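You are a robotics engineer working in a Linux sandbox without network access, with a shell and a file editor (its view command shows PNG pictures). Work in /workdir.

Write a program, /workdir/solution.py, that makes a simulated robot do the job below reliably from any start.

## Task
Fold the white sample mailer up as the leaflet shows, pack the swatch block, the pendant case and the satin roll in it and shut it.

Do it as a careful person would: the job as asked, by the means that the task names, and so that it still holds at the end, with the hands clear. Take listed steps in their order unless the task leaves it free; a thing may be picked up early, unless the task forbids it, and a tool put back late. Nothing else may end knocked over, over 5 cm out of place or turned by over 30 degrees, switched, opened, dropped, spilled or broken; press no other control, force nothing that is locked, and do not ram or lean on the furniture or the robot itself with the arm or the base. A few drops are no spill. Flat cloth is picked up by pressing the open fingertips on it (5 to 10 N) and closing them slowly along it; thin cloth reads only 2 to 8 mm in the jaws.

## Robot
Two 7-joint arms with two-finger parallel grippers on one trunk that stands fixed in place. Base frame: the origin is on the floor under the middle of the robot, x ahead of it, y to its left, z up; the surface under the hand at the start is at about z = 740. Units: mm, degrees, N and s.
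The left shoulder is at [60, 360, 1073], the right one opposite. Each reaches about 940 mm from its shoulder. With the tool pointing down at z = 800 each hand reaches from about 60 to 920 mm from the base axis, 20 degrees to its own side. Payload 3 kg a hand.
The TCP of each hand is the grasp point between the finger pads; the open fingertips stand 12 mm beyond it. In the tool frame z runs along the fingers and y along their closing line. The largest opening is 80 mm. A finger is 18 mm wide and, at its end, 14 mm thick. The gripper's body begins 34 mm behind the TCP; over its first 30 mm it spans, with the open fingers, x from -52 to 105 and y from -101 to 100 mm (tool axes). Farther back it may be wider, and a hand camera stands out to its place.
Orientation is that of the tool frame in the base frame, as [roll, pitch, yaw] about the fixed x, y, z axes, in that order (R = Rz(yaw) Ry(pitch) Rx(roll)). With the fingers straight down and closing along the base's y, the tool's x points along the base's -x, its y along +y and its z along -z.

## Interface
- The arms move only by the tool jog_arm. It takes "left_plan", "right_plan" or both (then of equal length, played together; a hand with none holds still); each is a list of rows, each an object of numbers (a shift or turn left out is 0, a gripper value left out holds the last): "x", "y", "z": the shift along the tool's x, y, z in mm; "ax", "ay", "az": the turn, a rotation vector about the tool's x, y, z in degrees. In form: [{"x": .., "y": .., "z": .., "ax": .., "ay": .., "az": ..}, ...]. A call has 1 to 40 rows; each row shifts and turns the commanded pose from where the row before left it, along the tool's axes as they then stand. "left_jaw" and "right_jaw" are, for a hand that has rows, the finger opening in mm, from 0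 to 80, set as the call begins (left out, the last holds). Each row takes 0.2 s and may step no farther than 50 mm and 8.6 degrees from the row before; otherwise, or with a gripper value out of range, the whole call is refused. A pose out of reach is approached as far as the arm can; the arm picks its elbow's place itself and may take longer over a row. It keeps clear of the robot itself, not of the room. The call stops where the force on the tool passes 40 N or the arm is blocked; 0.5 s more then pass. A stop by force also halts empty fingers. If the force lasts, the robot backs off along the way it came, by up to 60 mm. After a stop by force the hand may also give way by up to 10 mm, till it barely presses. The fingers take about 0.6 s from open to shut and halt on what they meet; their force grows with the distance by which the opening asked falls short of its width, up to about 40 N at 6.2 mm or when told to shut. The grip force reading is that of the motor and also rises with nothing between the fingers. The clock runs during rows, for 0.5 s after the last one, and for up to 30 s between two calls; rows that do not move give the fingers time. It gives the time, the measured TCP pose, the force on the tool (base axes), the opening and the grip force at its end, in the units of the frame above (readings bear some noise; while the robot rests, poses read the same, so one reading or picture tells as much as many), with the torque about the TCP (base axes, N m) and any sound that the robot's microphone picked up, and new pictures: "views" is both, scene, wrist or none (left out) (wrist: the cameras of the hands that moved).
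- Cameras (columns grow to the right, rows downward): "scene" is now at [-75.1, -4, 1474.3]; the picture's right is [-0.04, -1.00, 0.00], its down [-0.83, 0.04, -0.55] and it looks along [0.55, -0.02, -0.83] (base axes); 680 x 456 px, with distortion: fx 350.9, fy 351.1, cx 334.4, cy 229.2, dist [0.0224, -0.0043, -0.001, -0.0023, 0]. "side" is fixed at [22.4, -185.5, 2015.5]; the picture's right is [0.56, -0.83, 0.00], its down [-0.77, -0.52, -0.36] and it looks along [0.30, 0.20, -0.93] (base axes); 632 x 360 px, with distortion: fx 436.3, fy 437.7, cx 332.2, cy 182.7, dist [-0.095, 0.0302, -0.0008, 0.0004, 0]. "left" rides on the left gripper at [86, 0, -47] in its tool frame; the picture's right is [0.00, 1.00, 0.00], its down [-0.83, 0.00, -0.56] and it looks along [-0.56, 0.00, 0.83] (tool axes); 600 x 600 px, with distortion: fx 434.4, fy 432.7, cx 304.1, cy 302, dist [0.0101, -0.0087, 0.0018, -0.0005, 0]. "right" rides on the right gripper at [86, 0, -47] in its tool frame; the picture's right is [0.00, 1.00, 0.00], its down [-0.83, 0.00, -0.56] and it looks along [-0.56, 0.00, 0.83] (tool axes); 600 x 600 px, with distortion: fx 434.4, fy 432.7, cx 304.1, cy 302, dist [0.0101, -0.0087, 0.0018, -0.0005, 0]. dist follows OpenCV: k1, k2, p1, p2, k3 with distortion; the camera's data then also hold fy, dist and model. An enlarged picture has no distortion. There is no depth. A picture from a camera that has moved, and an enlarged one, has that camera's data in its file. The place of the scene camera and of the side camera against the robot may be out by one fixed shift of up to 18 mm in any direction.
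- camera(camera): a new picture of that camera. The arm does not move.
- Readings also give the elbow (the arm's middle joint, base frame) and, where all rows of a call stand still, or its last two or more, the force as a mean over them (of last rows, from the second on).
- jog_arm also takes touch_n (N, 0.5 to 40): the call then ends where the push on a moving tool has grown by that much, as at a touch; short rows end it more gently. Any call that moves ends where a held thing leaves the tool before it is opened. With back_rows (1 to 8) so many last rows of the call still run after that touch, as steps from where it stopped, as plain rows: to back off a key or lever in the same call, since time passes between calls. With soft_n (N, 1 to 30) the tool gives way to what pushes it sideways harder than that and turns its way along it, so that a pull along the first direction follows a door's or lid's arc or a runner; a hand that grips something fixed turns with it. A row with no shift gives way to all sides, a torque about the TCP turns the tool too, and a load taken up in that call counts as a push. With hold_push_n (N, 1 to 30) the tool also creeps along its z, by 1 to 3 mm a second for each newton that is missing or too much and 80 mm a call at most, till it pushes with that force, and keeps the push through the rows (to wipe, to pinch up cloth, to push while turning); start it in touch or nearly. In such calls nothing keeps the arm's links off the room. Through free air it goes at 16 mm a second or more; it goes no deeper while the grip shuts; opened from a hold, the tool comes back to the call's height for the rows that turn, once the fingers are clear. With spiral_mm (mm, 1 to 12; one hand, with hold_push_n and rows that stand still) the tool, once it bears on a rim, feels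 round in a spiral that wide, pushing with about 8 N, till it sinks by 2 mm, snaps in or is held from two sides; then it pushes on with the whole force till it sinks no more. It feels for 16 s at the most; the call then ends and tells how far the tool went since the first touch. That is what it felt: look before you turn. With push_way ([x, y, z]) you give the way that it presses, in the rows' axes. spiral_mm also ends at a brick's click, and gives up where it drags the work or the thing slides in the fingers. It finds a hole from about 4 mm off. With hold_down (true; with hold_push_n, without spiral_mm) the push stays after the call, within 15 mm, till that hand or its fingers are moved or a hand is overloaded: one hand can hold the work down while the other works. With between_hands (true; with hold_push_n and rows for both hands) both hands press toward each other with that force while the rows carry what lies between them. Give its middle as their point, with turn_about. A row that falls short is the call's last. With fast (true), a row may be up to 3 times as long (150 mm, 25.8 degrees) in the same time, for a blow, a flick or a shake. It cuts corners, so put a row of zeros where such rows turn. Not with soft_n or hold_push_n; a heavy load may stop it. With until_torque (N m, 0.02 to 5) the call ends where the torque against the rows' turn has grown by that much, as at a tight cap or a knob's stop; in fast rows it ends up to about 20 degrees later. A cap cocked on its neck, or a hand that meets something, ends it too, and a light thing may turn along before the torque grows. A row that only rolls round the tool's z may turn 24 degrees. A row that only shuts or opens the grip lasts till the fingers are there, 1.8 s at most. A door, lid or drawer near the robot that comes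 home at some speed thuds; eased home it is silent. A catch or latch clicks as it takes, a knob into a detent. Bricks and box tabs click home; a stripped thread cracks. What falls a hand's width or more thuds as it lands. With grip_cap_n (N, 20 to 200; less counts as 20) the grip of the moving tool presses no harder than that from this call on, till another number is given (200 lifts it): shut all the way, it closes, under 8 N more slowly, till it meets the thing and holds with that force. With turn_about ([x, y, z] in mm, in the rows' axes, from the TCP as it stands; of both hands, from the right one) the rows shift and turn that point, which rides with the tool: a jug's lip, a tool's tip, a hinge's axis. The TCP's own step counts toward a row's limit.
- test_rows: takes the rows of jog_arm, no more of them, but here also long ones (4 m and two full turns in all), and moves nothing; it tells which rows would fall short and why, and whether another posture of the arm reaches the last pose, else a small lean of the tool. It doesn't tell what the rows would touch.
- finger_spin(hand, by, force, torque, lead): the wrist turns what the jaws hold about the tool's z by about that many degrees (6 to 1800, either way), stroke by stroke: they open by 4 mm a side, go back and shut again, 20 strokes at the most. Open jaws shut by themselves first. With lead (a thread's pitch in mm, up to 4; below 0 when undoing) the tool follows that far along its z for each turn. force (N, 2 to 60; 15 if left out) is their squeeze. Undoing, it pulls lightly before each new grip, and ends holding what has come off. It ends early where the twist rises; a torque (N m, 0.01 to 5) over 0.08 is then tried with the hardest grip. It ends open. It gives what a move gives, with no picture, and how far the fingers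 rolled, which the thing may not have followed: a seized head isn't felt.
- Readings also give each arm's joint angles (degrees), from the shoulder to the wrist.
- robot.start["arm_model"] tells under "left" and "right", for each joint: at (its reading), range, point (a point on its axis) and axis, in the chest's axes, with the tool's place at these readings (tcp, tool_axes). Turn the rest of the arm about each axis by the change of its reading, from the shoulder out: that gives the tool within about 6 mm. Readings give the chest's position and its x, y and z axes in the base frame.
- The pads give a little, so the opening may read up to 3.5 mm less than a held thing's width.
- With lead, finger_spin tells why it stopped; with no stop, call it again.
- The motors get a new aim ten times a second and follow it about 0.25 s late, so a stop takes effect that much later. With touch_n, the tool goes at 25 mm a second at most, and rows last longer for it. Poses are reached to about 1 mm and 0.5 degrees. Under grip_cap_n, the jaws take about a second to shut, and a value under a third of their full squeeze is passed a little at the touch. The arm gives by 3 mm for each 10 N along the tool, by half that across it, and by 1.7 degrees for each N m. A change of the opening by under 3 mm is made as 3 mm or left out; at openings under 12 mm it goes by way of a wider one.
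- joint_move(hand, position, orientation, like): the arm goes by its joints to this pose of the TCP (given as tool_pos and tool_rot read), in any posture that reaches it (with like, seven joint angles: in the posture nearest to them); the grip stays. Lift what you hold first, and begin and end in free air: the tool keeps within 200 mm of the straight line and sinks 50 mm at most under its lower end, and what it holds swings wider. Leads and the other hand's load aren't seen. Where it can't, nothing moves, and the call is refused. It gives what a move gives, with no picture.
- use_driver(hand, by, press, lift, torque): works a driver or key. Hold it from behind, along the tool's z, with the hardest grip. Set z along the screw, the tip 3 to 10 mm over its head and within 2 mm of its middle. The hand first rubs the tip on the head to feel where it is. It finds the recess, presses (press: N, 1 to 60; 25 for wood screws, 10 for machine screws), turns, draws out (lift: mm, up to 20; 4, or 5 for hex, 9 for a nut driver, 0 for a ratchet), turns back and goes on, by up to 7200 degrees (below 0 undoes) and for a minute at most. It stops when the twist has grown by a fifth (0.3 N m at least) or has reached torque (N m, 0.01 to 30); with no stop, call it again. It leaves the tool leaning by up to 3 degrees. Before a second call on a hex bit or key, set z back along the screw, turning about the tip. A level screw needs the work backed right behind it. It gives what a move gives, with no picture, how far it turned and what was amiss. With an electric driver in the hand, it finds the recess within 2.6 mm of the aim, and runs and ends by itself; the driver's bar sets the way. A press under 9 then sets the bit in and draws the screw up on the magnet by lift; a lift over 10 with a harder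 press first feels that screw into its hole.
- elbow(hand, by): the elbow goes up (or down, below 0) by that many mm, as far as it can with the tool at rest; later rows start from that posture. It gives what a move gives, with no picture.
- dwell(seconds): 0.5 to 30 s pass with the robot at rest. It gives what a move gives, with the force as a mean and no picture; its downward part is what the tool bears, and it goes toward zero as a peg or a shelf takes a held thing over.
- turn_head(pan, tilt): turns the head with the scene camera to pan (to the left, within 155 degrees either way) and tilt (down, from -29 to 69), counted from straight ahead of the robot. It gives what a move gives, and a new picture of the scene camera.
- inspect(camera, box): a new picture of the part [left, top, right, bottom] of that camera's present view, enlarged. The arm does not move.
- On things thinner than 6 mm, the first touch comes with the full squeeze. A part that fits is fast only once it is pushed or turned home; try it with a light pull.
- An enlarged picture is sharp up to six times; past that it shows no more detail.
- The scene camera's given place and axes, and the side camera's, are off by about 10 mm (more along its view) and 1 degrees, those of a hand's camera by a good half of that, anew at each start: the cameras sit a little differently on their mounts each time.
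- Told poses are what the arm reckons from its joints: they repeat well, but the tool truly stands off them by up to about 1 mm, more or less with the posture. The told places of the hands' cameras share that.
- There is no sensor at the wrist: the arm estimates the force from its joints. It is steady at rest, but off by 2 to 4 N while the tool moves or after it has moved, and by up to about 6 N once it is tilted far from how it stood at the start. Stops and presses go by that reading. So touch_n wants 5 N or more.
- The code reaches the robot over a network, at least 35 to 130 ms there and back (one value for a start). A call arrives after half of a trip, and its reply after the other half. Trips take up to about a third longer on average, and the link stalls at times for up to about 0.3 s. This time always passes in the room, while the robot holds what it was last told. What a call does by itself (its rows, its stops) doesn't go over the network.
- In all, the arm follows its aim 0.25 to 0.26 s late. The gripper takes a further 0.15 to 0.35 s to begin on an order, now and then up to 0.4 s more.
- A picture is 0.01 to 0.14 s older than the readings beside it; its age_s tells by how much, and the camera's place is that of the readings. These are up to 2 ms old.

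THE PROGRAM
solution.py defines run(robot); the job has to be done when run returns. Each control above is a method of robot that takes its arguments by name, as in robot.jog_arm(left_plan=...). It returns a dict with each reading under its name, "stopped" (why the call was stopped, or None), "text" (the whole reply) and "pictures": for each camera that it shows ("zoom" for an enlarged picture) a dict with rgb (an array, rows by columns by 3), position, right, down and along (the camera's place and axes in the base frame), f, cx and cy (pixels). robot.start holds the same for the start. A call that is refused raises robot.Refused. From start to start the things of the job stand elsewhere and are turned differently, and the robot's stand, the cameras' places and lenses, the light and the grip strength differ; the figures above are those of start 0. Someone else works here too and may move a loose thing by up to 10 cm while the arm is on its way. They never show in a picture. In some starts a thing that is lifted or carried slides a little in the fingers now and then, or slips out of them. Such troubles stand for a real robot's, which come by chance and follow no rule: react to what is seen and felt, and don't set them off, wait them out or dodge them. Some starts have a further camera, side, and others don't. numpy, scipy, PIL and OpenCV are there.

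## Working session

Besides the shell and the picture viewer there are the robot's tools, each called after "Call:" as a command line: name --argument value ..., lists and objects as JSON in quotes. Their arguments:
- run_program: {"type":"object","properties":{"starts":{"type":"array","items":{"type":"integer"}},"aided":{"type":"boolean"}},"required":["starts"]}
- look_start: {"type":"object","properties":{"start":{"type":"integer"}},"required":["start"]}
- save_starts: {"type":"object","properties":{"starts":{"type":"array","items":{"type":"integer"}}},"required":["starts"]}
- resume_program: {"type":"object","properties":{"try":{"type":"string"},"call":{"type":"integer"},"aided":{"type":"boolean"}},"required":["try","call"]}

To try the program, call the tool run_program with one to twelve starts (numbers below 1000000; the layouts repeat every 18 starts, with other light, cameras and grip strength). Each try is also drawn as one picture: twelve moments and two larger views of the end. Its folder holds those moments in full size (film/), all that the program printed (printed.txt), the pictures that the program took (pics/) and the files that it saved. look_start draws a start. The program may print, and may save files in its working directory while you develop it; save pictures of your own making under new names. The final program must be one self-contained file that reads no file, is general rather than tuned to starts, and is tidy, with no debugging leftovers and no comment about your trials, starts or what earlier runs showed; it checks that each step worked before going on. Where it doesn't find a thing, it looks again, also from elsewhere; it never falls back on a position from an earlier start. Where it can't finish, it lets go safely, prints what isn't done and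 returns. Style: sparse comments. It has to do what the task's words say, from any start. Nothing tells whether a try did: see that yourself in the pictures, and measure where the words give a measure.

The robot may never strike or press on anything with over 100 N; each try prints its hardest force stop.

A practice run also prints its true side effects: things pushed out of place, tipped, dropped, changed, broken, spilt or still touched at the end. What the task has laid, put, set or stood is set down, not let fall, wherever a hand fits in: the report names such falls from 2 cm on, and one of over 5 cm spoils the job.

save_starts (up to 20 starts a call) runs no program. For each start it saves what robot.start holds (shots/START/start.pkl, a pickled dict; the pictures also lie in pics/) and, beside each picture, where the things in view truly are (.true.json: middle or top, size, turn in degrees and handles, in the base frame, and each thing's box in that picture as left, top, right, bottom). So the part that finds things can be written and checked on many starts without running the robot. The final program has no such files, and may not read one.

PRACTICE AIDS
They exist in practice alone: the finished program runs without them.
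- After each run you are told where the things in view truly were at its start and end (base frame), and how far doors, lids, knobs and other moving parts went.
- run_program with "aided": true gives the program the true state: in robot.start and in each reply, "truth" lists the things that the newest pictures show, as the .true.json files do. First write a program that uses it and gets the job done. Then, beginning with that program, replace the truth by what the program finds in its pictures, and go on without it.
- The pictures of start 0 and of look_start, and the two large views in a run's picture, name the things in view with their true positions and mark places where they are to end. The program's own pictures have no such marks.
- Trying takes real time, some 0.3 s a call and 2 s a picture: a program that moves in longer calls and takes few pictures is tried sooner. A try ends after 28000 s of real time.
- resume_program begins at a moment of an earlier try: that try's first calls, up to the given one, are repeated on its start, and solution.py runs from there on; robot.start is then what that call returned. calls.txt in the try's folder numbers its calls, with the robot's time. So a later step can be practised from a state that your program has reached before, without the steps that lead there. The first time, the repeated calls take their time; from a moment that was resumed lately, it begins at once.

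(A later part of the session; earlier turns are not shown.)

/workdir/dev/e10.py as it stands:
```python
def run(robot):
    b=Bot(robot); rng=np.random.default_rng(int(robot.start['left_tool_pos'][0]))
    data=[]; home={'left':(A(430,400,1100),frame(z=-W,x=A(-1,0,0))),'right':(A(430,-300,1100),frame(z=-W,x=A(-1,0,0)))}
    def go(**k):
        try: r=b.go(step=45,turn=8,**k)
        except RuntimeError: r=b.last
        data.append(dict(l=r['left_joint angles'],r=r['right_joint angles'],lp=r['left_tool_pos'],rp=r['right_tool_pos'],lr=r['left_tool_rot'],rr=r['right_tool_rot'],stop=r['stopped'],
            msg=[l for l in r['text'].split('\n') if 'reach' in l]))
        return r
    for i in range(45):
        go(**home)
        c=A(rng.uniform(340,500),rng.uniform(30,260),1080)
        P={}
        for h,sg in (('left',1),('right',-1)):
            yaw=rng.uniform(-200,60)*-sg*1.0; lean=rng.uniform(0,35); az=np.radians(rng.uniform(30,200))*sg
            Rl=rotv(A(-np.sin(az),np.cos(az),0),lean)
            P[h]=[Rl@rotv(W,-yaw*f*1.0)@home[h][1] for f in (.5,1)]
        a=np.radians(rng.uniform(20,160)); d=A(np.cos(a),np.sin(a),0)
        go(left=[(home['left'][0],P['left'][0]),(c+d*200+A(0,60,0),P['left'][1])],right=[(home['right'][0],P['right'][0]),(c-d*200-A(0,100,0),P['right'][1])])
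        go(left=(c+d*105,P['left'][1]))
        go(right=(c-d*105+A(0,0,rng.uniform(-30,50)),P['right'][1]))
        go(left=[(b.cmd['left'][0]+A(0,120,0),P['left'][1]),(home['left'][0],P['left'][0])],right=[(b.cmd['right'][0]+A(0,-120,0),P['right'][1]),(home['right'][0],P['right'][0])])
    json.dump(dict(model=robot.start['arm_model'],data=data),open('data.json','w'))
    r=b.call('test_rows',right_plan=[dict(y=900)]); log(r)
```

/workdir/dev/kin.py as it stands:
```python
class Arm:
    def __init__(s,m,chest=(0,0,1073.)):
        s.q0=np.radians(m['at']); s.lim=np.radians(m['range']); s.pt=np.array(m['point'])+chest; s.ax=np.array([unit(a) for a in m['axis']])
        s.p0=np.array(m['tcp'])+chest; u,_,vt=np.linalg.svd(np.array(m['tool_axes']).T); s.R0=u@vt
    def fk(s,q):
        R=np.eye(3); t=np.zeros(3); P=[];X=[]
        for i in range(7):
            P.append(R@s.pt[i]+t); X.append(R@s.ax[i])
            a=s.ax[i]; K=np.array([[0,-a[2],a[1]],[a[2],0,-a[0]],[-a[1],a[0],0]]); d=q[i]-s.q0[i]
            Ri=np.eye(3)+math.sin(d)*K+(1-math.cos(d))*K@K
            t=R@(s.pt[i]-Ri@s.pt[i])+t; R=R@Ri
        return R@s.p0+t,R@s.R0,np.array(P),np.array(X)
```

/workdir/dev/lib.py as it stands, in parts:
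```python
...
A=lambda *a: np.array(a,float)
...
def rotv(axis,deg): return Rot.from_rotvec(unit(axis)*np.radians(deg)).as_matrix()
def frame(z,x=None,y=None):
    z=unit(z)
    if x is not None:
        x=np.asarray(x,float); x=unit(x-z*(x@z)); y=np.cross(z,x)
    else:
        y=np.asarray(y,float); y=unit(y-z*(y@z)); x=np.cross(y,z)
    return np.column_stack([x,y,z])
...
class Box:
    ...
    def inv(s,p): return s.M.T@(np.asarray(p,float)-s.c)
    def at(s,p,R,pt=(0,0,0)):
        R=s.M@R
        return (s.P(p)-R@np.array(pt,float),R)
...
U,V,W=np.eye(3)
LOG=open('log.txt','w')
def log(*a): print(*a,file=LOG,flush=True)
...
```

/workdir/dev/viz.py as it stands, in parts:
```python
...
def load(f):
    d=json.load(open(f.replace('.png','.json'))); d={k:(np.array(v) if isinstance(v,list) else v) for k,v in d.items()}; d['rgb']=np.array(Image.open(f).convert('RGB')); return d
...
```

```bash
cd /workdir; ls runs/002_start0/pics runs/003_start6/pics; cat runs/002_start0/printed.txt | head -50; cat dev/e6.py; cat dev/e7.py
```

```text
runs/002_start0/pics:
000_left.json
000_left.png
000_right.json
000_right.png
000_scene.json
000_scene.png
000_side.json
000_side.png
001_left.json
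001_left.png
001_right.json
001_right.png
001_scene.json
001_scene.png
002_zoom.json
002_zoom.png
003_zoom.json
003_zoom.png
004_zoom.json
004_zoom.png
005_zoom.json
005_zoom.png
006_zoom.json
006_zoom.png
007_zoom.json
007_zoom.png

runs/003_start6/pics:
000_left.json
000_left.png
000_right.json
000_right.png
000_scene.json
000_scene.png
000_side.json
000_side.png
002_left.json
002_left.png
003_zoom.json
003_zoom.png
004_zoom.json
004_zoom.png
005_zoom.json
005_zoom.png
006_zoom.json
006_zoom.png
009_scene.json
009_scene.png
['Refused', 'start']
[{"name": "white sample mailer", "centre": [375.0, 82.0, 741.0], "size": [216.0, 143.0, 3.0], "yaw": -62.0, "tilt": 0, "foot_top_z": [740.0, 743.0]}, {"name": "swatch block", "centre": [543.0, -210.0, 758.0], "size": [85.0, 45.0, 18.0], "yaw": -82.0, "tilt": 0, "foot_top_z": [749.0, 767.0]}, {"name": "white sample mailer inside", "top": [378.0, 83.0, 743.0], "size": [172.0, 116.0], "yaw": -62.0}, {"name": "pendant case", "centre": [458.0, -217.0, 758.0], "size": [52.0, 52.0, 18.0], "yaw": -89.0, "tilt": 0, "foot_top_z": [749.0, 767.0]}, {"name": "satin roll", "centre": [373.0, -224.0, 758.0], "size": [52.0, 52.0, 18.0], "yaw": -85.0, "tilt": 0, "foot_top_z": [749.0, 767.0]}, {"name": "white sample mailer back wall", "centre": [461.0, 127.0, 741.0], "moves": "turns", "axis": [0.47, -0.88, 0.0], "pivot": [438.0, 115.0, 741.0], "now": -0.0, "shut_open": [90.0, 0.0]}, {"name": "white sample mailer right back ear", "centre": [524.0, 6.0, 741.0], "handles": [[533.0, -20.0, 741.0]], "moves": "turns", "axis": [-0.88, -0.47, 0.0], "pivot": [511.0, 35.0, 741.0], "now": 0.0, "shut_open": [90.0, 0.0]}, {"name": "white sample mailer right outer wall", "centre": [438.0, -38.0, 741.0], "moves": "turns", "axis": [-0.88, -0.47, 0.0], "pivot": [425.0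, -14.0, 741.0], "now": 0.0, "shut_open": [90.0, 0.0]}, {"name": "white sample mailer right lid wing", "centre": [604.0, 71.0, 741.0], "handles": [[626.0, 64.0, 741.0]], "moves": "turns", "axis": [-0.88, -0.47, 0.0], "pivot": [590.0, 86.0, 741.0], "now": 0.0, "shut_open": [90.0, 0.0]}, {"name": "white sample mailer lid", "centre": [546.0, 172.0, 741.0], "moves": "turns", "axis": [0.47, -0.88, 0.0], "pivot": [485.0, 140.0, 741.0], "now": 0.0, "shut_open": [90.0, 0.0]}, {"name": "white sample mailer right wall top", "centre": [452.0, -64.0, 741.0], "moves": "turns", "axis": [-0.88, -0.47, 0.0], "pivot": [450.0, -61.0, 741.0], "now": 0.0, "shut_open": [90.0, 0.0]}, {"name": "white sample mailer right inner wall", "centre": [465.0, -90.0, 741.0], "handles": [[474.0, -106.0, 741.0]], "moves": "turns", "axis": [-0.88, -0.47, 0.0], "pivot": [453.0, -67.0, 741.0], "now": 0.0, "shut_open": [90.0, 0.0]}, {"name": "sample board", "centre": [458.0, -217.0, 744.0], "size": [120.0, 260.0, 9.0], "yaw": -85.0, "tilt": 0, "foot_top_z": [740.0, 749.0]}, {"name": "white sample mailer front wall", "centre": [288.0, 36.0, 741.0], "moves": "turns", "axis": [-0.47, 0.88, 0.0], "pivot": [311.0, 48.0, 741.0], "now": 0.0, "shut_open": [90.0, 0.0]}, {"name": "white sample mailer left back ear", "centre": [396.0, 248.0, 741.0], "handles": [[380.0, 270.0, 741.0]], "moves": "turns", "axis": [0.88, 0.47, 0.0], "pivot": [413.0, 220.0, 741.0], "now": 0.0, "shut_open": [90.0, 0.0]}, {"name": "white sample mailer right front ear", "centre": [353.0, -85.0, 741.0], "handles": [[369.0, -107.0, 741.0]], "moves": "turns", "axis": [-0.88, -0.47, 0.0], "pivot": [336.0, -57.0, 741.0], "now": -0.0, "shut_open": [90.0, 0.0]}]
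time: 2.6
left_tool_pos: [479.9, 468.0, 1083.3]
left_tool_rot: [-179.8, 0.0, 179.9]
left_force: [1.3, -1.1, -0.6]
left_torque: [-0.19, 0.27, 0.02]
left_finger_gap: 80.1
left_grasp_force: 0.1
left_joint angles: [8.0, -21.7, -20.8, 138.1, -8.3, 62.6, -7.7]
left_elbow: [19.0, 394.9, 1394.9]
right_tool_pos: [514.0, -456.9, 1130.7]
right_tool_rot: [179.9, 0.0, -179.9]
right_force: [-1.5, 2.9, -1.3]
right_torque: [-0.52, -0.04, 0.17]
right_finger_gap: 80.1
right_grasp_force: 0.0
right_joint angles: [-3.6, -16.8, -7.6, 127.8, -2.3, 68.9, -10.3]
right_elbow: [46.0, -370.1, 1399.0]
left joints allow a turn about the tool's z of: [240.0, -130.0]
right joints allow a turn about the tool's z of: [130.0, -240.0]
chest position: [0.0, -0.2, 1073.0]
chest axes: [[1.0, 0.0, 0.0], [0.0, 1.0, 0.0001], [0.0, -0.0001, 1.0]]
head pan, tilt: [-2.6, 56.4]
dict_keys(['stopped', 'text', 'time', 'left_tool_pos', 'left_tool_rot', 'left_force', 'left_torque', 'left_finger_gap', 'left_grasp_force', 'left_joint angles', 'left_elbow', 'right_tool_pos', 'right_tool_rot', 'right_force', 'right_torque', 'right_finger_gap', 'right_grasp_force', 'right_joint angles', 'right_elbow', "left joints allow a turn about the tool's z of", "right joints allow a turn about the tool's z of", 'chest position', 'chest axes', 'head pan, tilt', 'truth', 'pictures'])
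[{"name": "white sample mailer", "centre": [375.0, 82.0, 741.0], "size": [216.0, 143.0, 3.0], "yaw": -62.0, "tilt": 0, "foot_top_z": [740.0, 743.0]}, {"name": "swatch block", "centre": [543.0, -210.0, 758.0], "size": [85.0, 45.0, 18.0], "yaw": -82.0, "tilt": 0, "foot_top_z": [749.0, 767.0]}, {"name": "white sample mailer inside", "top": [378.0, 83.0, 743.0], "size": [172.0, 116.0], "yaw": -62.0}, {"name": "pendant case", "centre": [458.0, -217.0, 758.0], "size": [52.0, 52.0, 18.0], "yaw": -89.0, "tilt": 0, "foot_top_z": [749.0, 767.0]}, {"name": "satin roll", "centre": [373.0, -224.0, 758.0], "size": [52.0, 52.0, 18.0], "yaw": -85.0, "tilt": 0, "foot_top_z": [749.0, 767.0]}, {"name": "white sample mailer left lid wing", "centre": [495.0, 277.0, 741.0], "handles": [[502.0, 299.0, 741.0]], "moves": "turns", "axis": [0.88, 0.47, 0.0], "pivot": [500.0, 257.0, 741.0], "now": 0.0, "shut_open": [90.0, 0.0]}, {"name": "mailing box lid", "centre": [827.0, -336.0, 900.0], "handles": [[961.0, -341.0, 966.0]], "moves": "turns", "axis": [-0.03, -1.0, 0.0], "pivot": [665.0, -331.0, 822.0], "now": 25.6, "shut_open": [0.0, 125.0]}, {"name": "white sample mailer left back ear", "centre": [396.0, 248.0, 741.0], "handles": [[380.0, 270.0, 741.0]], "moves": "turns", "axis": [0.88, 0.47, 0.0], "pivot": [413.0, 220.0, 741.0], "now": 0.0, "shut_open": [90.0, 0.0]}, {"name": "white sample mailer left inner wall", "centre": [284.0, 253.0, 741.0], "handles": [[275.0, 269.0, 741.0]], "moves": "turns", "axis": [0.88, 0.47, 0.0], "pivot": [296.0, 230.0, 741.0], "now": 0.0, "shut_open": [90.0, 0.0]}]
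def run(robot):
    b=Bot(robot); B=tbox(b); b.cam=robot.start['pictures']['scene']
    RL=frame(z=-W,x=-V)
    b.go(right=(A(450,-330,1050),b.pose('right')[1]))
    b.go(left=B.at((-150,-50,150),RL,(0,0,12)),left_jaw=80)
    b.go(left=B.at((-150,-50,10),RL,(0,0,12)))
    r=b.go(left=B.at((-150,-50,-5),RL,(0,0,12)),touch_n=6,step=2)
    b.wait(['left'],5,hold_push_n=28,hold_down=True)
    R0=frame(z=-W,x=-V)  # y=-U
    R=rotv(V,3)@R0
    pt=(0,-40,12); v=-93
    b.go(right=B.at((177,v,130),R,pt))
    b.go(right=B.at((177,v,8),R,pt))
    b.go(right=B.at((177,v,-5),R,pt),touch_n=6,step=2); st(b,B,'right',pt,'touch')
    h=tip(b,B,'right',pt)[2]-.5
    b.go(right=B.at((167.5,v,h),R,pt),step=2); st(b,B,'right',pt,'push')
    rad=167.5-104.7
    arc=lambda a,r,t: B.at((104.7+r*np.cos(np.radians(a)),v,h+r*np.sin(np.radians(a))),rotv(V,t)@R0,pt)
    b.go(right=[arc(a,rad-.05*a,3+min(a,20)*.8) for a in np.arange(0,41,2.5)]); st(b,B,'right',pt,'lift'); report(b,40)
    b.go(right=[arc(a,rad-2-.8*(a-40),19) for a in np.arange(40,56,2.5)]); st(b,B,'right',pt,'lift'); report(b,55)
    if b.truth['m right front ear']['now']<20: return
    T=lambda a: float(np.clip(80-a,-30,25))
    b.go(right=[arc(a,50,T(a)) for a in np.arange(50,12,-5)]+[B.at((180,v,8),rotv(V,25)@R0,pt)]); report(b,'rel')
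    for amax in (70,90,110,130):
        b.go(right=[arc(a,50,T(a)) for a in np.arange(15,amax+1,5)]); report(b,f'push {amax}'); st(b,B,'right',pt,'')
        if amax==110: b.call('dwell',seconds=20)
        b.go(right=[arc(a,50,T(a)) for a in np.arange(amax,12,-10)]+[B.at((180,v,8),rotv(V,25)@R0,pt)]); report(b,f'rel {amax}')
    b.call('dwell',seconds=30); report(b,'later')
def run(robot):
    b=Bot(robot); B=Box((426,173),-113); b.cam=robot.start['pictures']['scene']
    b.wait(['left'],5,hold_push_n=28,hold_down=True)
    R0=frame(z=-W,x=-V); pt=(0,-40,12); v=-93
    arc=lambda a,r,t: B.at((104.7+r*np.cos(np.radians(a)),v,1.5+r*np.sin(np.radians(a))),rotv(V,t)@R0,pt)
    T=lambda a: float(np.clip(80-a,-30,30))
    b.go(right=[B.at((185,v,50),rotv(V,30)@R0,pt),B.at((185,v,10),rotv(V,30)@R0,pt)]); report(b,'rel')
    for amax in (45,60,75,90,105,120,135):
        b.go(right=[arc(a,56,T(a)) for a in np.arange(15,amax+1,5)]); report(b,f'push {amax}'); st(b,B,'right',pt,'')
        if amax==105: b.call('dwell',seconds=20)
        b.go(right=[arc(a,56,T(a)) for a in np.arange(amax,12,-10)]+[B.at((180,v,10),rotv(V,30)@R0,pt)]); report(b,f'rel {amax}')
    b.call('dwell',seconds=30); report(b,'later')
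```

View /workdir/runs/002_start0/pics/002_zoom.png

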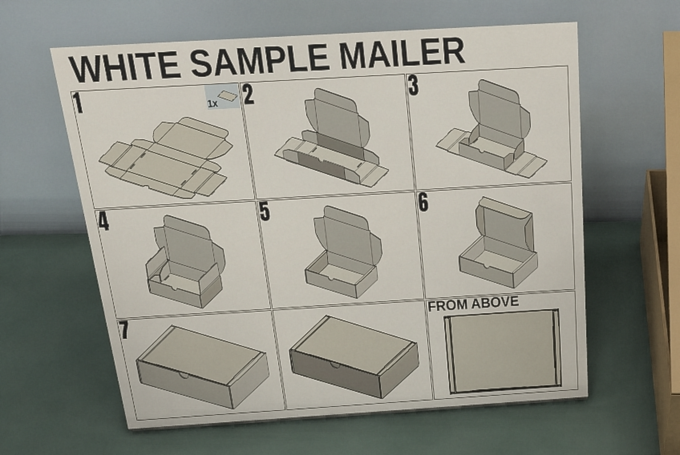

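View /workdir/runs/003_start6/pics/002_left.png

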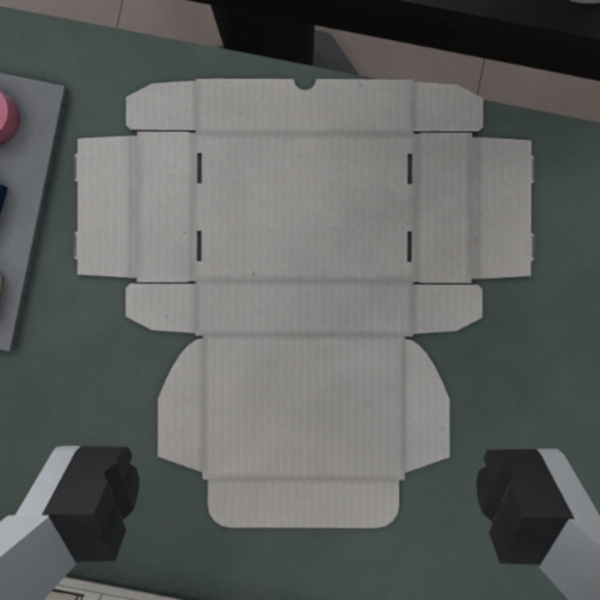

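```bash
cd /workdir; cat > dev/geo.py <<'EOF'
# local clearance + IK model (development only)
import pickle, cv2, sys
src=open('/workdir/dev/lib.py').read().replace("LOG=open('log.txt','w')","LOG=sys.stdout")
exec(src); exec(open('/workdir/dev/kin.py').read())
M0=pickle.load(open('/workdir/shots/0/start.pkl','rb'))['arm_model']
ARM={h:Arm(M0[h]) for h in M0}
def ik(h,p,R,q=None,it=60,pull=.15):
    a=ARM[h]; q=(a.q0.copy() if q is None else q.copy())
    for k in range(it):
        pp,RR,P,X=a.fk(q)
        e=np.r_[(p-pp)/300,Rot.from_matrix(R@RR.T).as_rotvec()]
        J=np.vstack([np.cross(X,pp-P).T/300,X.T]); Ji=J.T@np.linalg.inv(J@J.T+1e-4*np.eye(6))
        d=Ji@e
        if k<it-6:
            mid=a.lim.mean(1); half=(a.lim[:,1]-a.lim[:,0])/2
            g=-((q-mid)/half)**7*2; g[2]-=q[2]*.5
            d+=(np.eye(7)-Ji@J)@g*pull
        n=np.abs(d).max()
        q=np.clip(q+d*min(1,.35/max(n,1e-9)),a.lim[:,0],a.lim[:,1])
        if n<1e-4: break
    pp,RR,_,_=a.fk(q)
    return q,np.linalg.norm(p-pp)+5*np.degrees(Rot.from_matrix(R@RR.T).magnitude())
def ikbest(h,p,R):
    best=None
    for j7 in (-170,-45,80):
        q=ARM[h].q0.copy(); q[6]=np.radians(j7); q,e=ik(h,p,R,q)
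        m=margin(h,q)
        if best is None or (e>1,-m)<(best[1]>1,-best[2]): best=(q,e,m)
    return best
def margin(h,q): l=ARM[h].lim; return np.degrees(min((q-l[:,0]).min(),(l[:,1]-q).min()))
def caps(h,q):
    p,R,P,X=ARM[h].fk(q); w=P[5]; e=P[3]; f=X[4]*np.sign(X[4]@(w-e)); y=X[5]*(-1 if h=='left' else 1)
    return [(P[0],P[2],65),(P[2],e,65),(w-f*384,w-f*220,62),(w-f*200+y*60,w+y*82,42),(w+y*40,w+y*82,50),(w,P[6],50),(P[6]-R[:,2]*45*np.sign(1),p-R[:,2]*140,45),(w-R[:,2]*0,p-R[:,2]*250,45)]
def cap_pts(c,n=8):
    return np.vstack([np.linspace(a,b,n) for a,b,r in c]),np.concatenate([[r]*n for a,b,r in c])
def armarm(ql,qr):
    a,ra=cap_pts(caps('left',ql)); b,rb=cap_pts(caps('right',qr))
    return (np.linalg.norm(a[:,None]-b[None],axis=2)-ra[:,None]-rb[None]).min()
def hand_boxes(g):
    B=[('body',(-20,20),(-101,101),(-60,-34)),('body',(-28,28),(-101,101),(-110,-60)),('cam',(74,109),(-17,17),(-83,-46)),('stalk',(28,80),(-10,10),(-90,-66)),('bbox',(-52,-28),(-20,20),(-82,-43)),('wrist',(-40,40),(-40,40),(-250,-108))]
    for s in (1,-1):
        B+=[('tip',(-9,9),tuple(sorted((s*g/2,s*(g/2+14)))),(-6,12)),('fing',(-10,10),tuple(sorted((s*(g/2+2),s*(g/2+19)))),(-15,-6)),('fing',(-10,10),tuple(sorted((s*(g/2+2),s*(g/2+25)))),(-35,-15))]
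    return [(n,A(*[np.mean(r) for r in (x,y,z)]),A(*[(r[1]-r[0])/2 for r in (x,y,z)])) for n,x,y,z in B]
CORN=np.array([[i,j,k] for i in(-1,1) for j in(-1,1) for k in(-1,1)],float)
def sdf(P,c,h):
    d=np.abs(P-c)-h; return np.linalg.norm(np.maximum(d,0),axis=1)+np.minimum(d.max(1),0)
def hand_pts(g):
    out=[]
    for n,c,h in hand_boxes(g):
        ax=[np.linspace(-k,k,max(2,int(2*k/12)+1)) for k in h]
        G=np.stack(np.meshgrid(*ax),-1).reshape(-1,3); out.append(c+G[(np.abs(np.abs(G)-h)<1e-6).any(1)])
    return np.vstack(out)
def hand_vs(pose,g,P,skip=()):
    p,R=pose; Q=(P-p)@R
    return min((sdf(Q,c,h).min(),n) for n,c,h in hand_boxes(g) if n not in skip)
def hand_table(pose,g,z=740,skip=('tip',)):
    p,R=pose
    return min((((c+CORN*h)@R.T+p)[:,2].min()-z,n) for n,c,h in hand_boxes(g) if n not in skip)
def hand_hand(a,ga,b,gb): return hand_vs(a,ga,hand_pts(gb)@b[1].T+b[0])
# panels: name -> parent, hinge point, axis, polygon (flat coordinates)
def mir(P,su=1,sv=1): return [(u*su,v*sv) for u,v in P]
EAR=[(104.7,73.6),(167,73.7),(171.3,78),(171.3,106),(146,118.5),(104.7,122)]
WING=[(97.3,257),(140.5,241.5),(140.5,185.5),(133,168),(125,153),(118,141),(111,133),(103,128),(97.3,127)]
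def rc(u0,u1,v0,v1): return [(u0,v0),(u1,v0),(u1,v1),(u0,v1)]
PAN={'base':(None,None,None,rc(-108,108,-71.5,71.5)),'F':('base',(0,-71.5),-U,rc(-104.7,104.7,-123.5,-71.5)),'B':('base',(0,71.5),U,rc(-104.7,104.7,71.5,124.3)),
 'lid':('B',(0,124.3),U,rc(-97.3,97.3,124.3,263.5)),'tuck':('lid',(0,263.5),U,rc(-92,92,263.5,310))}
for c,s in (('R',1),('L',-1)):
    PAN.update({c+'fe':('F',(s*104.7,0),-s*V,mir(EAR,s,-1)),c+'be':('B',(s*104.7,0),-s*V,mir(EAR,s)),c+'w':('lid',(s*97.3,0),-s*V,mir(WING,s)),
     c+'o':('base',(s*108,0),-s*V,mir(rc(108,161,-72.7,72.7),s)),c+'t':(c+'o',(s*161,0),-s*V,mir(rc(161,168,-70,70),s)),c+'i':(c+'t',(s*168,0),-s*V,mir([(168,-69),(218,-66),(218,66),(168,69)],s))})
def xf(n,ang):
    par,h,ax,_=PAN[n]
    if par is None: return np.eye(3),np.zeros(3)
    R0,t0=xf(par,ang); R=rotv(ax,ang.get(n,0)); h=A(*h,1.5)
    return R0@R,R0@(h-R@h)+t0
def mp(n,ang,u,v,w=1.5): R,t=xf(n,ang); return R@A(u,v,w)+t
def _samp(poly,s=5):
    P=np.array(poly,float); out=[np.linspace(a,b,int(np.linalg.norm(b-a)/s)+2) for a,b in zip(P,np.roll(P,-1,0))]
    G=np.stack(np.meshgrid(np.arange(P[:,0].min(),P[:,0].max(),9),np.arange(P[:,1].min(),P[:,1].max(),9)),-1).reshape(-1,2)
    G=G[[cv2.pointPolygonTest(P.astype(np.float32),tuple(map(float,g)),False)>0 for g in G]]
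    Q=np.vstack(out+[G]); return np.c_[Q,np.full(len(Q),1.5)]
SAMP={n:_samp(PAN[n][3]) for n in PAN}
def card_pts(B,ang):
    o={}
    for n in PAN:
        R,t=xf(n,ang); o[n]=(SAMP[n]@R.T+t)@B.M.T+B.c
    return o
def hand_card(pose,g,C,skip=('tip',)):
    d,n=min((hand_vs(pose,g,P,skip),n) for n,P in C.items()); return d[0]-1.5,d[1]+'/'+n
def arm_card(h,q,C):
    a,r=cap_pts(caps(h,q)); P=np.vstack(list(C.values()))[::3]
    return (np.linalg.norm(a[:,None]-P[None],axis=2)-r[:,None]).min()
EOF
cat > dev/t1.py <<'EOF'
exec(open('/workdir/dev/geo.py').read())
D=json.load(open('/workdir/runs/017_start4/data.json'))
print(D.keys() if isinstance(D,dict) else type(D))
EOF
python3 dev/t1.py; cat dev/e10.py
```

```text
dict_keys(['model', 'data'])
def run(robot):
    b=Bot(robot); rng=np.random.default_rng(int(robot.start['left_tool_pos'][0]))
    data=[]; home={'left':(A(430,400,1100),frame(z=-W,x=A(-1,0,0))),'right':(A(430,-300,1100),frame(z=-W,x=A(-1,0,0)))}
    def go(**k):
        try: r=b.go(step=45,turn=8,**k)
        except RuntimeError: r=b.last
        data.append(dict(l=r['left_joint angles'],r=r['right_joint angles'],lp=r['left_tool_pos'],rp=r['right_tool_pos'],lr=r['left_tool_rot'],rr=r['right_tool_rot'],stop=r['stopped'],
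            msg=[l for l in r['text'].split('\n') if 'reach' in l]))
        return r
    for i in range(45):
        go(**home)
        c=A(rng.uniform(340,500),rng.uniform(30,260),1080)
        P={}
        for h,sg in (('left',1),('right',-1)):
            yaw=rng.uniform(-200,60)*-sg*1.0; lean=rng.uniform(0,35); az=np.radians(rng.uniform(30,200))*sg
            Rl=rotv(A(-np.sin(az),np.cos(az),0),lean)
            P[h]=[Rl@rotv(W,-yaw*f*1.0)@home[h][1] for f in (.5,1)]
        a=np.radians(rng.uniform(20,160)); d=A(np.cos(a),np.sin(a),0)
        go(left=[(home['left'][0],P['left'][0]),(c+d*200+A(0,60,0),P['left'][1])],right=[(home['right'][0],P['right'][0]),(c-d*200-A(0,100,0),P['right'][1])])
        go(left=(c+d*105,P['left'][1]))
        go(right=(c-d*105+A(0,0,rng.uniform(-30,50)),P['right'][1]))
        go(left=[(b.cmd['left'][0]+A(0,120,0),P['left'][1]),(home['left'][0],P['left'][0])],right=[(b.cmd['right'][0]+A(0,-120,0),P['right'][1]),(home['right'][0],P['right'][0])])
    json.dump(dict(model=robot.start['arm_model'],data=data),open('data.json','w'))
    r=b.call('test_rows',right_plan=[dict(y=900)]); log(r)
```

```bash
cd /workdir; cat > dev/t1.py <<'EOF'
exec(open('/workdir/dev/geo.py').read())
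D=json.load(open('/workdir/runs/017_start4/data.json'))
out=[]
for i,d in enumerate(D['data']):
    ql,qr=np.radians(d['l']),np.radians(d['r'])
    e=np.linalg.norm(ARM['left'].fk(ql)[0]-d['lp']),np.linalg.norm(ARM['right'].fk(qr)[0]-d['rp'])
    out.append((armarm(ql,qr),*e,i))
out=np.array(sorted(out)); print(out[:25]); print(out[:,1:3].max(0))
p,R,P,X=ARM['left'].fk(ARM['left'].q0); print(caps('left',ARM['left'].q0))
for i in (2,3,7,8,12,13,17,18): 
    d=D['data'][i]; print(d['l'],d['r'])
    for h,k in (('left','l'),('right','r')):
        q,e=ik(h,np.array(d[k+'p']),Rot.from_euler('xyz',d[k+'r'],degrees=True).as_matrix(),np.radians(d[k])); print('   ',np.degrees(q),round(e,2))
EOF
python3 dev/t1.py
```

```text
[[ 47.7   0.6   0.7 178. ]
 [ 49.9   0.5   0.4 208. ]
 [ 53.8   0.2   0.4 203. ]
 [ 55.7   0.7   0.5 118. ]
 [ 60.1   0.4   0.6  18. ]
 [ 65.7   0.7   0.3   8. ]
 [ 71.9   0.4   0.7 218. ]
 [ 76.1   0.4   0.4  38. ]
 [ 79.4   0.1   1.5  73. ]
 [ 85.1   1.    0.8  63. ]
 [ 89.8   0.8   0.5  53. ]
 [ 92.3   0.8   0.4 103. ]
 [ 96.1   0.3   0.7  83. ]
 [ 96.7   0.2   0.2 148. ]
 [101.    0.4   0.4 168. ]
 [101.1   1.    0.6  58. ]
 [106.5   0.3   0.5 123. ]
 [107.9   0.2   0.7  33. ]
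 [109.3   0.5   0.9  23. ]
 [109.7   0.1   0.7 183. ]
 [110.4   0.6   0.8 188. ]
 [112.6   1.    0.6 108. ]
 [112.8   0.9   0.2  78. ]
 [115.4   0.3   0.5  93. ]
 [118.7   0.8   0.4 213. ]]
[1.1 1.7]
[(array([  60.,  360., 1073.]), array([  42.3,  369.9, 1388.3]), 65), (array([  42.3,  369.9, 1388.3]), array([ 109.9,  323. , 1393.6]), 65), (array([ 148.7,  295.6, 1461.1]), array([ 259.3,  219.6, 1366.8]), 62), (array([ 238.8,  160.9, 1355.3]), array([ 361.2,   50.1, 1240.3]), 42), (array([ 384.9,   84.7, 1240.3]), array([ 361.2,   50.1, 1240.3]), 50), (array([ 407.6,  117.7, 1240.3]), array([ 480.1,   67.9, 1133.3]), 50), (array([ 480.1,   67.9, 1178.3]), array([ 480.1,   67.9, 1173.3]), 45), (array([ 407.6,  117.7, 1240.3]), array([ 480.1,   67.8, 1283.3]), 45)]
[47.5, -15.4, -31.5, 135.1, 17.1, 51.5, -122.0] [32.1, -23.0, -10.5, 140.7, -4.1, 62.1, -80.9]
    [  20.   -13.    -5.4  134.5   25.4   53.9 -128.1] 0.0
    [ 23.  -22.5  -2.  140.8  -0.4  61.9 -84.1] 0.0
[47.5, -15.5, -31.6, 135.1, 17.2, 51.6, -122.3] [39.3, -3.4, 0.2, 115.7, 0.4, 67.8, -65.9]
    [  20.   -13.    -5.4  134.6   25.6   54.  -128.3] 0.0
    [ 39.4  -3.5   0.2 115.8   0.4  67.7 -65.9] 0.0
[65.3, -49.6, -19.8, 160.0, -24.5, 61.0, -63.1] [49.1, -1.9, -25.2, 120.1, 4.0, 57.6, -151.7]
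    [ 53.3 -47.6  -9.  160.7 -14.5  57.9 -71.4] 0.0
    [  27.3   -1.6   -3.5  120.1    4.8   57.6 -152.2] 0.0
[65.2, -49.8, -19.8, 160.0, -24.5, 60.9, -63.1] [56.1, 2.0, -14.6, 118.6, 3.8, 54.5, -134.0]
    [ 53.4 -47.6  -8.9 160.6 -14.5  58.  -71.3] 0.0
    [  43.3    1.9   -1.7  118.6    3.3   54.5 -133.6] 0.0
[72.7, -67.5, -53.6, 156.2, -50.4, 62.4, -138.1] [22.0, -63.9, 43.6, 159.6, 24.4, 65.7, 86.7]
    [  52.4  -50.3  -38.2  159.   -26.2   47.8 -156.1] 0.0
    [ 18.4 -67.2  46.3 159.2  28.7  67.8  83. ] 0.0
[72.7, -67.5, -53.6, 156.2, -50.3, 62.4, -138.1] [-8.6, -34.9, 72.3, 133.3, 18.7, 53.0, 97.7]
    [  52.4  -50.3  -38.1  159.1  -26.2   47.8 -156.1] 0.0
    [-21.  -66.4  74.7 130.1  50.8  70.2  75.3] 0.0
[51.1, -69.4, -35.8, 166.7, -49.0, 64.7, -87.3] [40.1, 22.8, -3.5, 92.0, -4.8, 45.6, -97.8]
    [ 37.  -62.4 -24.8 168.4 -35.5  54.9 -97.6] 0.0
    [ 37.5  22.8  -0.5  92.   -6.5  45.7 -96.8] 0.0
[51.1, -69.3, -35.7, 166.7, -49.1, 64.6, -87.1] [51.0, 29.7, -0.9, 81.1, -11.1, 51.5, -81.8]
    [ 37.1 -62.5 -24.8 168.4 -35.7  54.9 -97.4] 0.0
    [ 50.4  29.7  -0.1  81.  -11.6  51.6 -81.6] 0.0
```

```bash
cd /workdir; python3 - <<'EOF'
import json,glob
for s in range(18):
    T={}
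    for f in glob.glob(f'shots/{s}/pics/*.true.json'):
        d=json.load(open(f)); d=d if isinstance(d,list) else d['things']
        for t in d: T[t['name']]=t
    o=[]
    for n,t in T.items():
        if n.startswith('white sample mailer ') or n in('swatch block','pendant case','satin roll'): continue
        o.append(f"{n[:9]}:{[int(x) for x in t['centre']]}"+(f"/{t['yaw']:.0f}" if 'yaw' in t else '')+(str([int(x) for x in t['size']]) if s==0 and 'size' in t else ''))
    print(s,' '.join(o))
EOF
python3 - <<'EOF'
import cv2,numpy as np
ims=[cv2.resize(cv2.imread(f'/workdir/shots/{s}/pics/000_scene.png')[0:380],(408,228),interpolation=cv2.INTER_AREA) for s in range(18)]
cv2.imwrite('/workdir/pics/all.png',np.vstack([np.hstack(ims[i:i+3]) for i in range(0,18,3)]))
EOF
```

```text
0 white sam:[375, 82, 741]/-62[216, 143, 3] sample bo:[458, -217, 744]/-85[120, 260, 9]
1 white sam:[381, 93, 741]/-75 mailing b:[688, -374, 900] mailing b:[690, -374, 781]/93 sample bo:[352, -251, 744]/125 leaflet:[812, 132, 873]/-90
2 white sam:[439, 222, 741]/-123 mailing b:[744, -187, 900] mailing b:[741, -187, 781]/-83
3 white sam:[355, 95, 741]/-101 mailing b:[797, -336, 900]
4 white sam:[510, 163, 741]/-108 sample bo:[559, -135, 744]/132 mailing b:[945, -183, 900]
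5 white sam:[424, 171, 741]/-112 mailing b:[782, -315, 900] sample bo:[389, -302, 744]/-164 leaflet:[917, 97, 873]/-88 mailing b:[785, -315, 781]/89
6 white sam:[379, 141, 741]/-79 sample bo:[439, -167, 744]/-91 mailing b:[787, -341, 900]
7 white sam:[420, 278, 741]/-95 sample bo:[387, -118, 744]/38 mailing b:[762, -216, 900] mailing b:[763, -214, 781]/166
8 white sam:[387, 131, 741]/-116 sample bo:[399, -208, 744]/-81 leaflet:[823, 173, 873]/-78
9 white sam:[466, 50, 741]/-101 sample bo:[481, -324, 744]/77
10 white sam:[397, 76, 741]/-79 sample bo:[377, -348, 744]/20 leaflet:[850, 40, 873]/-90 mailing b:[718, -389, 900]
11 white sam:[411, 187, 741]/-75 sample bo:[451, -137, 744]/-86
12 white sam:[392, 53, 741]/-113 sample bo:[385, -353, 744]/137
13 white sam:[392, 124, 741]/-78 mailing b:[759, -417, 900] leaflet:[864, 65, 873]/-98 sample bo:[391, -250, 744]/-174
14 white sam:[397, 158, 741]/-80 sample bo:[498, -146, 744]/105
15 white sam:[325, 29, 741]/-87 sample bo:[364, -275, 744]/95 leaflet:[788, 179, 873]/-88
16 white sam:[457, 211, 741]/-110 sample bo:[424, -184, 744]/-14 mailing b:[826, -323, 900]
17 white sam:[546, 253, 741]/-38 sample bo:[492, -140, 744]/-8 mailing b:[864, -320, 900]
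```

View /workdir/pics/all.png

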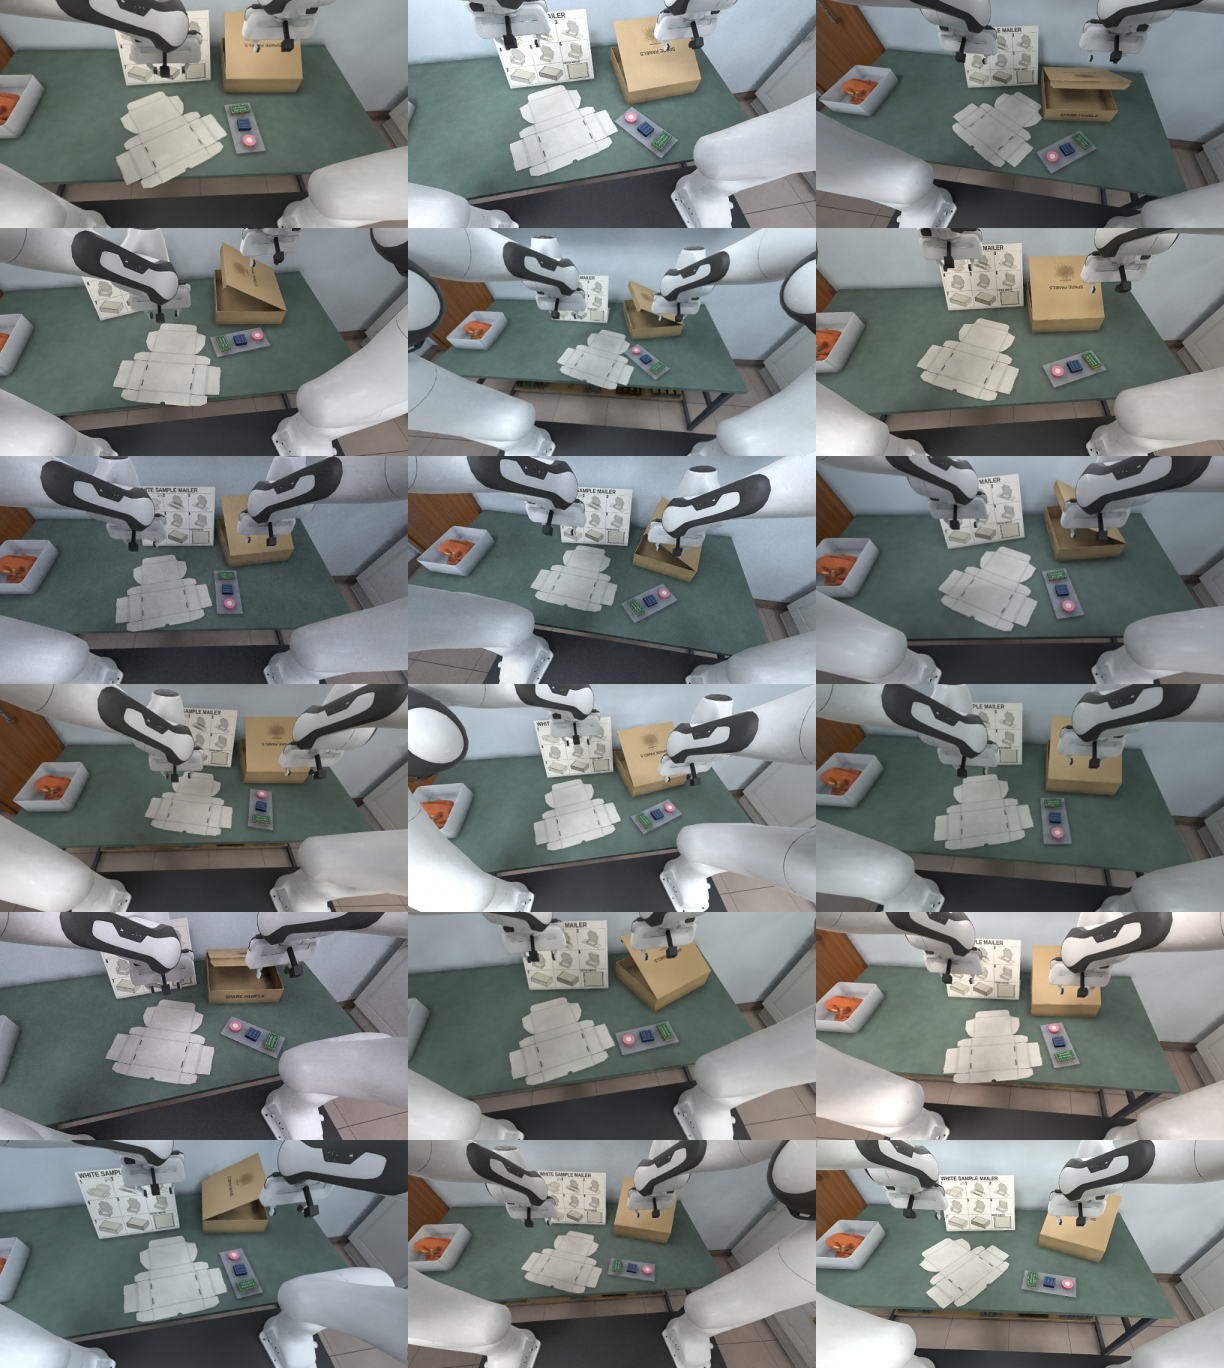

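```bash
cd /workdir; cat >> dev/lib.py <<'EOF'
def ori(xdir,lu=0,lv=0):
    a=np.radians(xdir); R=frame(z=-W,x=A(np.cos(a),np.sin(a),0)); l=math.hypot(lu,lv)
    return rotv(A(-lv,lu,0),l)@R if l>1e-6 else R
EOF
sed -i 's/(w,P\[6\],50),(P\[6\]-R\[:,2\]\*45\*np.sign(1),p-R\[:,2\]\*140,45),(w-R\[:,2\]\*0,p-R\[:,2\]\*250,45)\]/(w,p-R[:,2]*207,48),(p-R[:,2]*150,p-R[:,2]*245,45)]/' dev/geo.py
cat >> dev/geo.py <<'EOF'
PLACES=[(330,180),(430,200),(545,290),(510,260),(420,290)]
def check(tag,yaw,ang,L=None,Rr=None,places=PLACES):
    # L,Rr: (point,R,toolpoint,gap) in box frame
    s=tag+' '; B=Box((400,200),yaw); C=card_pts(B,ang); H={h:x for h,x in (('left',L),('right',Rr)) if x}
    for h,x in H.items():
        P=B.at(*x[:3]); s+='| %s tab %.0f %s card %.0f %s '%(h[0],*hand_table(P,x[3]),*hand_card(P,x[3],C))
    if len(H)==2: s+='| hh %.0f %s '%hand_hand(B.at(*L[:3]),L[3],B.at(*Rr[:3]),Rr[3])
    for c in places:
        B=Box(c,yaw); Q={h:ikbest(h,*B.at(*x[:3])) for h,x in H.items()}
        s+='\n    '+str(c)+' '.join(f" {h[0]} {np.degrees(q).round().astype(int)} {'OUT %.0f'%e if e>1 else ''} card {arm_card(h,q,card_pts(B,ang)):.0f}" for h,(q,e,m) in Q.items())
        if len(H)==2: s+=' aa %.0f'%armarm(Q['left'][0],Q['right'][0])
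    print(s)
EOF
cat > dev/t2.py <<'EOF'
exec(open('/workdir/dev/geo.py').read())
for yaw in (-45,-90):
  for a in (0,90,170):
    e=mp('F',{'F':a},30,-123.5+(8 if a>80 else 0))
    check(f'yaw {yaw} a {a}',yaw,{'F':a},((-10,35,3),ori(90,0,15),(0,0,12),80),(e,ori(0),(0,-54,12),80),places=PLACES[:3])
EOF
python3 dev/t2.py
```

```text
yaw -45 a 0 | l tab 18 fing card 15 fing/base | r tab 20 fing card 16 fing/F | hh 76 bbox 
    (330, 180) l [  27   17    3  158   56   16 -161]  card 113  r [ 32  28  26 144 -51  16 -31]  card 126 aa 67
    (430, 200) l [  14   23    4  145   32   22 -149]  card 113  r [ 45  29   9 136 -17  16 -65]  card 126 aa 60
    (545, 290) l [   0   32    2  126   17   34 -149]  card 113  r [ 46  43   6 106  -8  31 -77]  card 126 aa 60
yaw -45 a 90 | l tab 18 fing card 15 fing/base | r tab 64 fing card 8 fing/F | hh 28 bbox 
    (330, 180) l [  27   17    3  158   56   16 -161]  card 113  r [ 51  21  11 141 -12  19 -61]  card 118 aa 15
    (430, 200) l [  14   23    4  145   32   22 -149]  card 113  r [ 47  27   8 128  -9  25 -73]  card 118 aa 8
    (545, 290) l [   0   32    2  126   17   34 -149]  card 113  r [ 47  45   5  94  -6  41 -79]  card 118 aa 8
yaw -45 a 170 | l tab 18 fing card 15 fing/base | r tab 27 fing card 15 fing/F | hh -8 bbox 
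    (330, 180) l [  27   17    3  158   56   16 -161]  card 113  r [ 51  30  10 131 -16  19 -61]  card 124 aa -28
    (430, 200) l [  14   23    4  145   32   22 -149]  card 113  r [ 46  37   8 117 -11  26 -72]  card 124 aa -34
    (545, 290) l [   0   32    2  126   17   34 -149]  card 113  r [ 48  56   4  79  -5  45 -81]  card 124 aa -34
yaw -90 a 0 | l tab 18 fing card 15 fing/base | r tab 20 fing card 16 fing/F | hh 76 bbox 
    (330, 180) l [  16   19   11  153    8   22 -162]  card 113  r [ 64  32  13 130 -21  19   5]  card 126 aa 66
    (430, 200) l [   7   26   11  138   -1   31 -162]  card 113  r [ 58  36  10 121 -15  24  -9]  card 126 aa 68
    (545, 290) l [  -8   36   14  118  -10   42 -167]  card 113  r [ 59  51   6  90  -7  39 -22]  card 126 aa 58
yaw -90 a 90 | l tab 18 fing card 15 fing/base | r tab 64 fing card 8 fing/F | hh 28 bbox 
    (330, 180) l [  16   19   11  153    8   22 -162]  card 113  r [ 60  26  12 130 -13  25  -6]  card 118 aa 16
    (430, 200) l [   7   26   11  138   -1   31 -162]  card 113  r [ 56  32   9 119 -10  30 -18]  card 118 aa 10
    (545, 290) l [  -8   36   14  118  -10   42 -167]  card 113  r [ 56  50   5  84  -5  46 -27]  card 118 aa -7
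yaw -90 a 170 | l tab 18 fing card 15 fing/base | r tab 27 fing card 15 fing/F | hh -8 bbox 
    (330, 180) l [  16   19   11  153    8   22 -162]  card 113  r [ 58  33  11 126 -15  22  -9]  card 124 aa -27
    (430, 200) l [   7   26   11  138   -1   31 -162]  card 113  r [ 54  39   7 113 -10  28 -22]  card 124 aa -27
    (545, 290) l [  -8   36   14  118  -10   42 -167]  card 113  r [ 54  59   4  74  -4  48 -31]  card 124 aa -31
```

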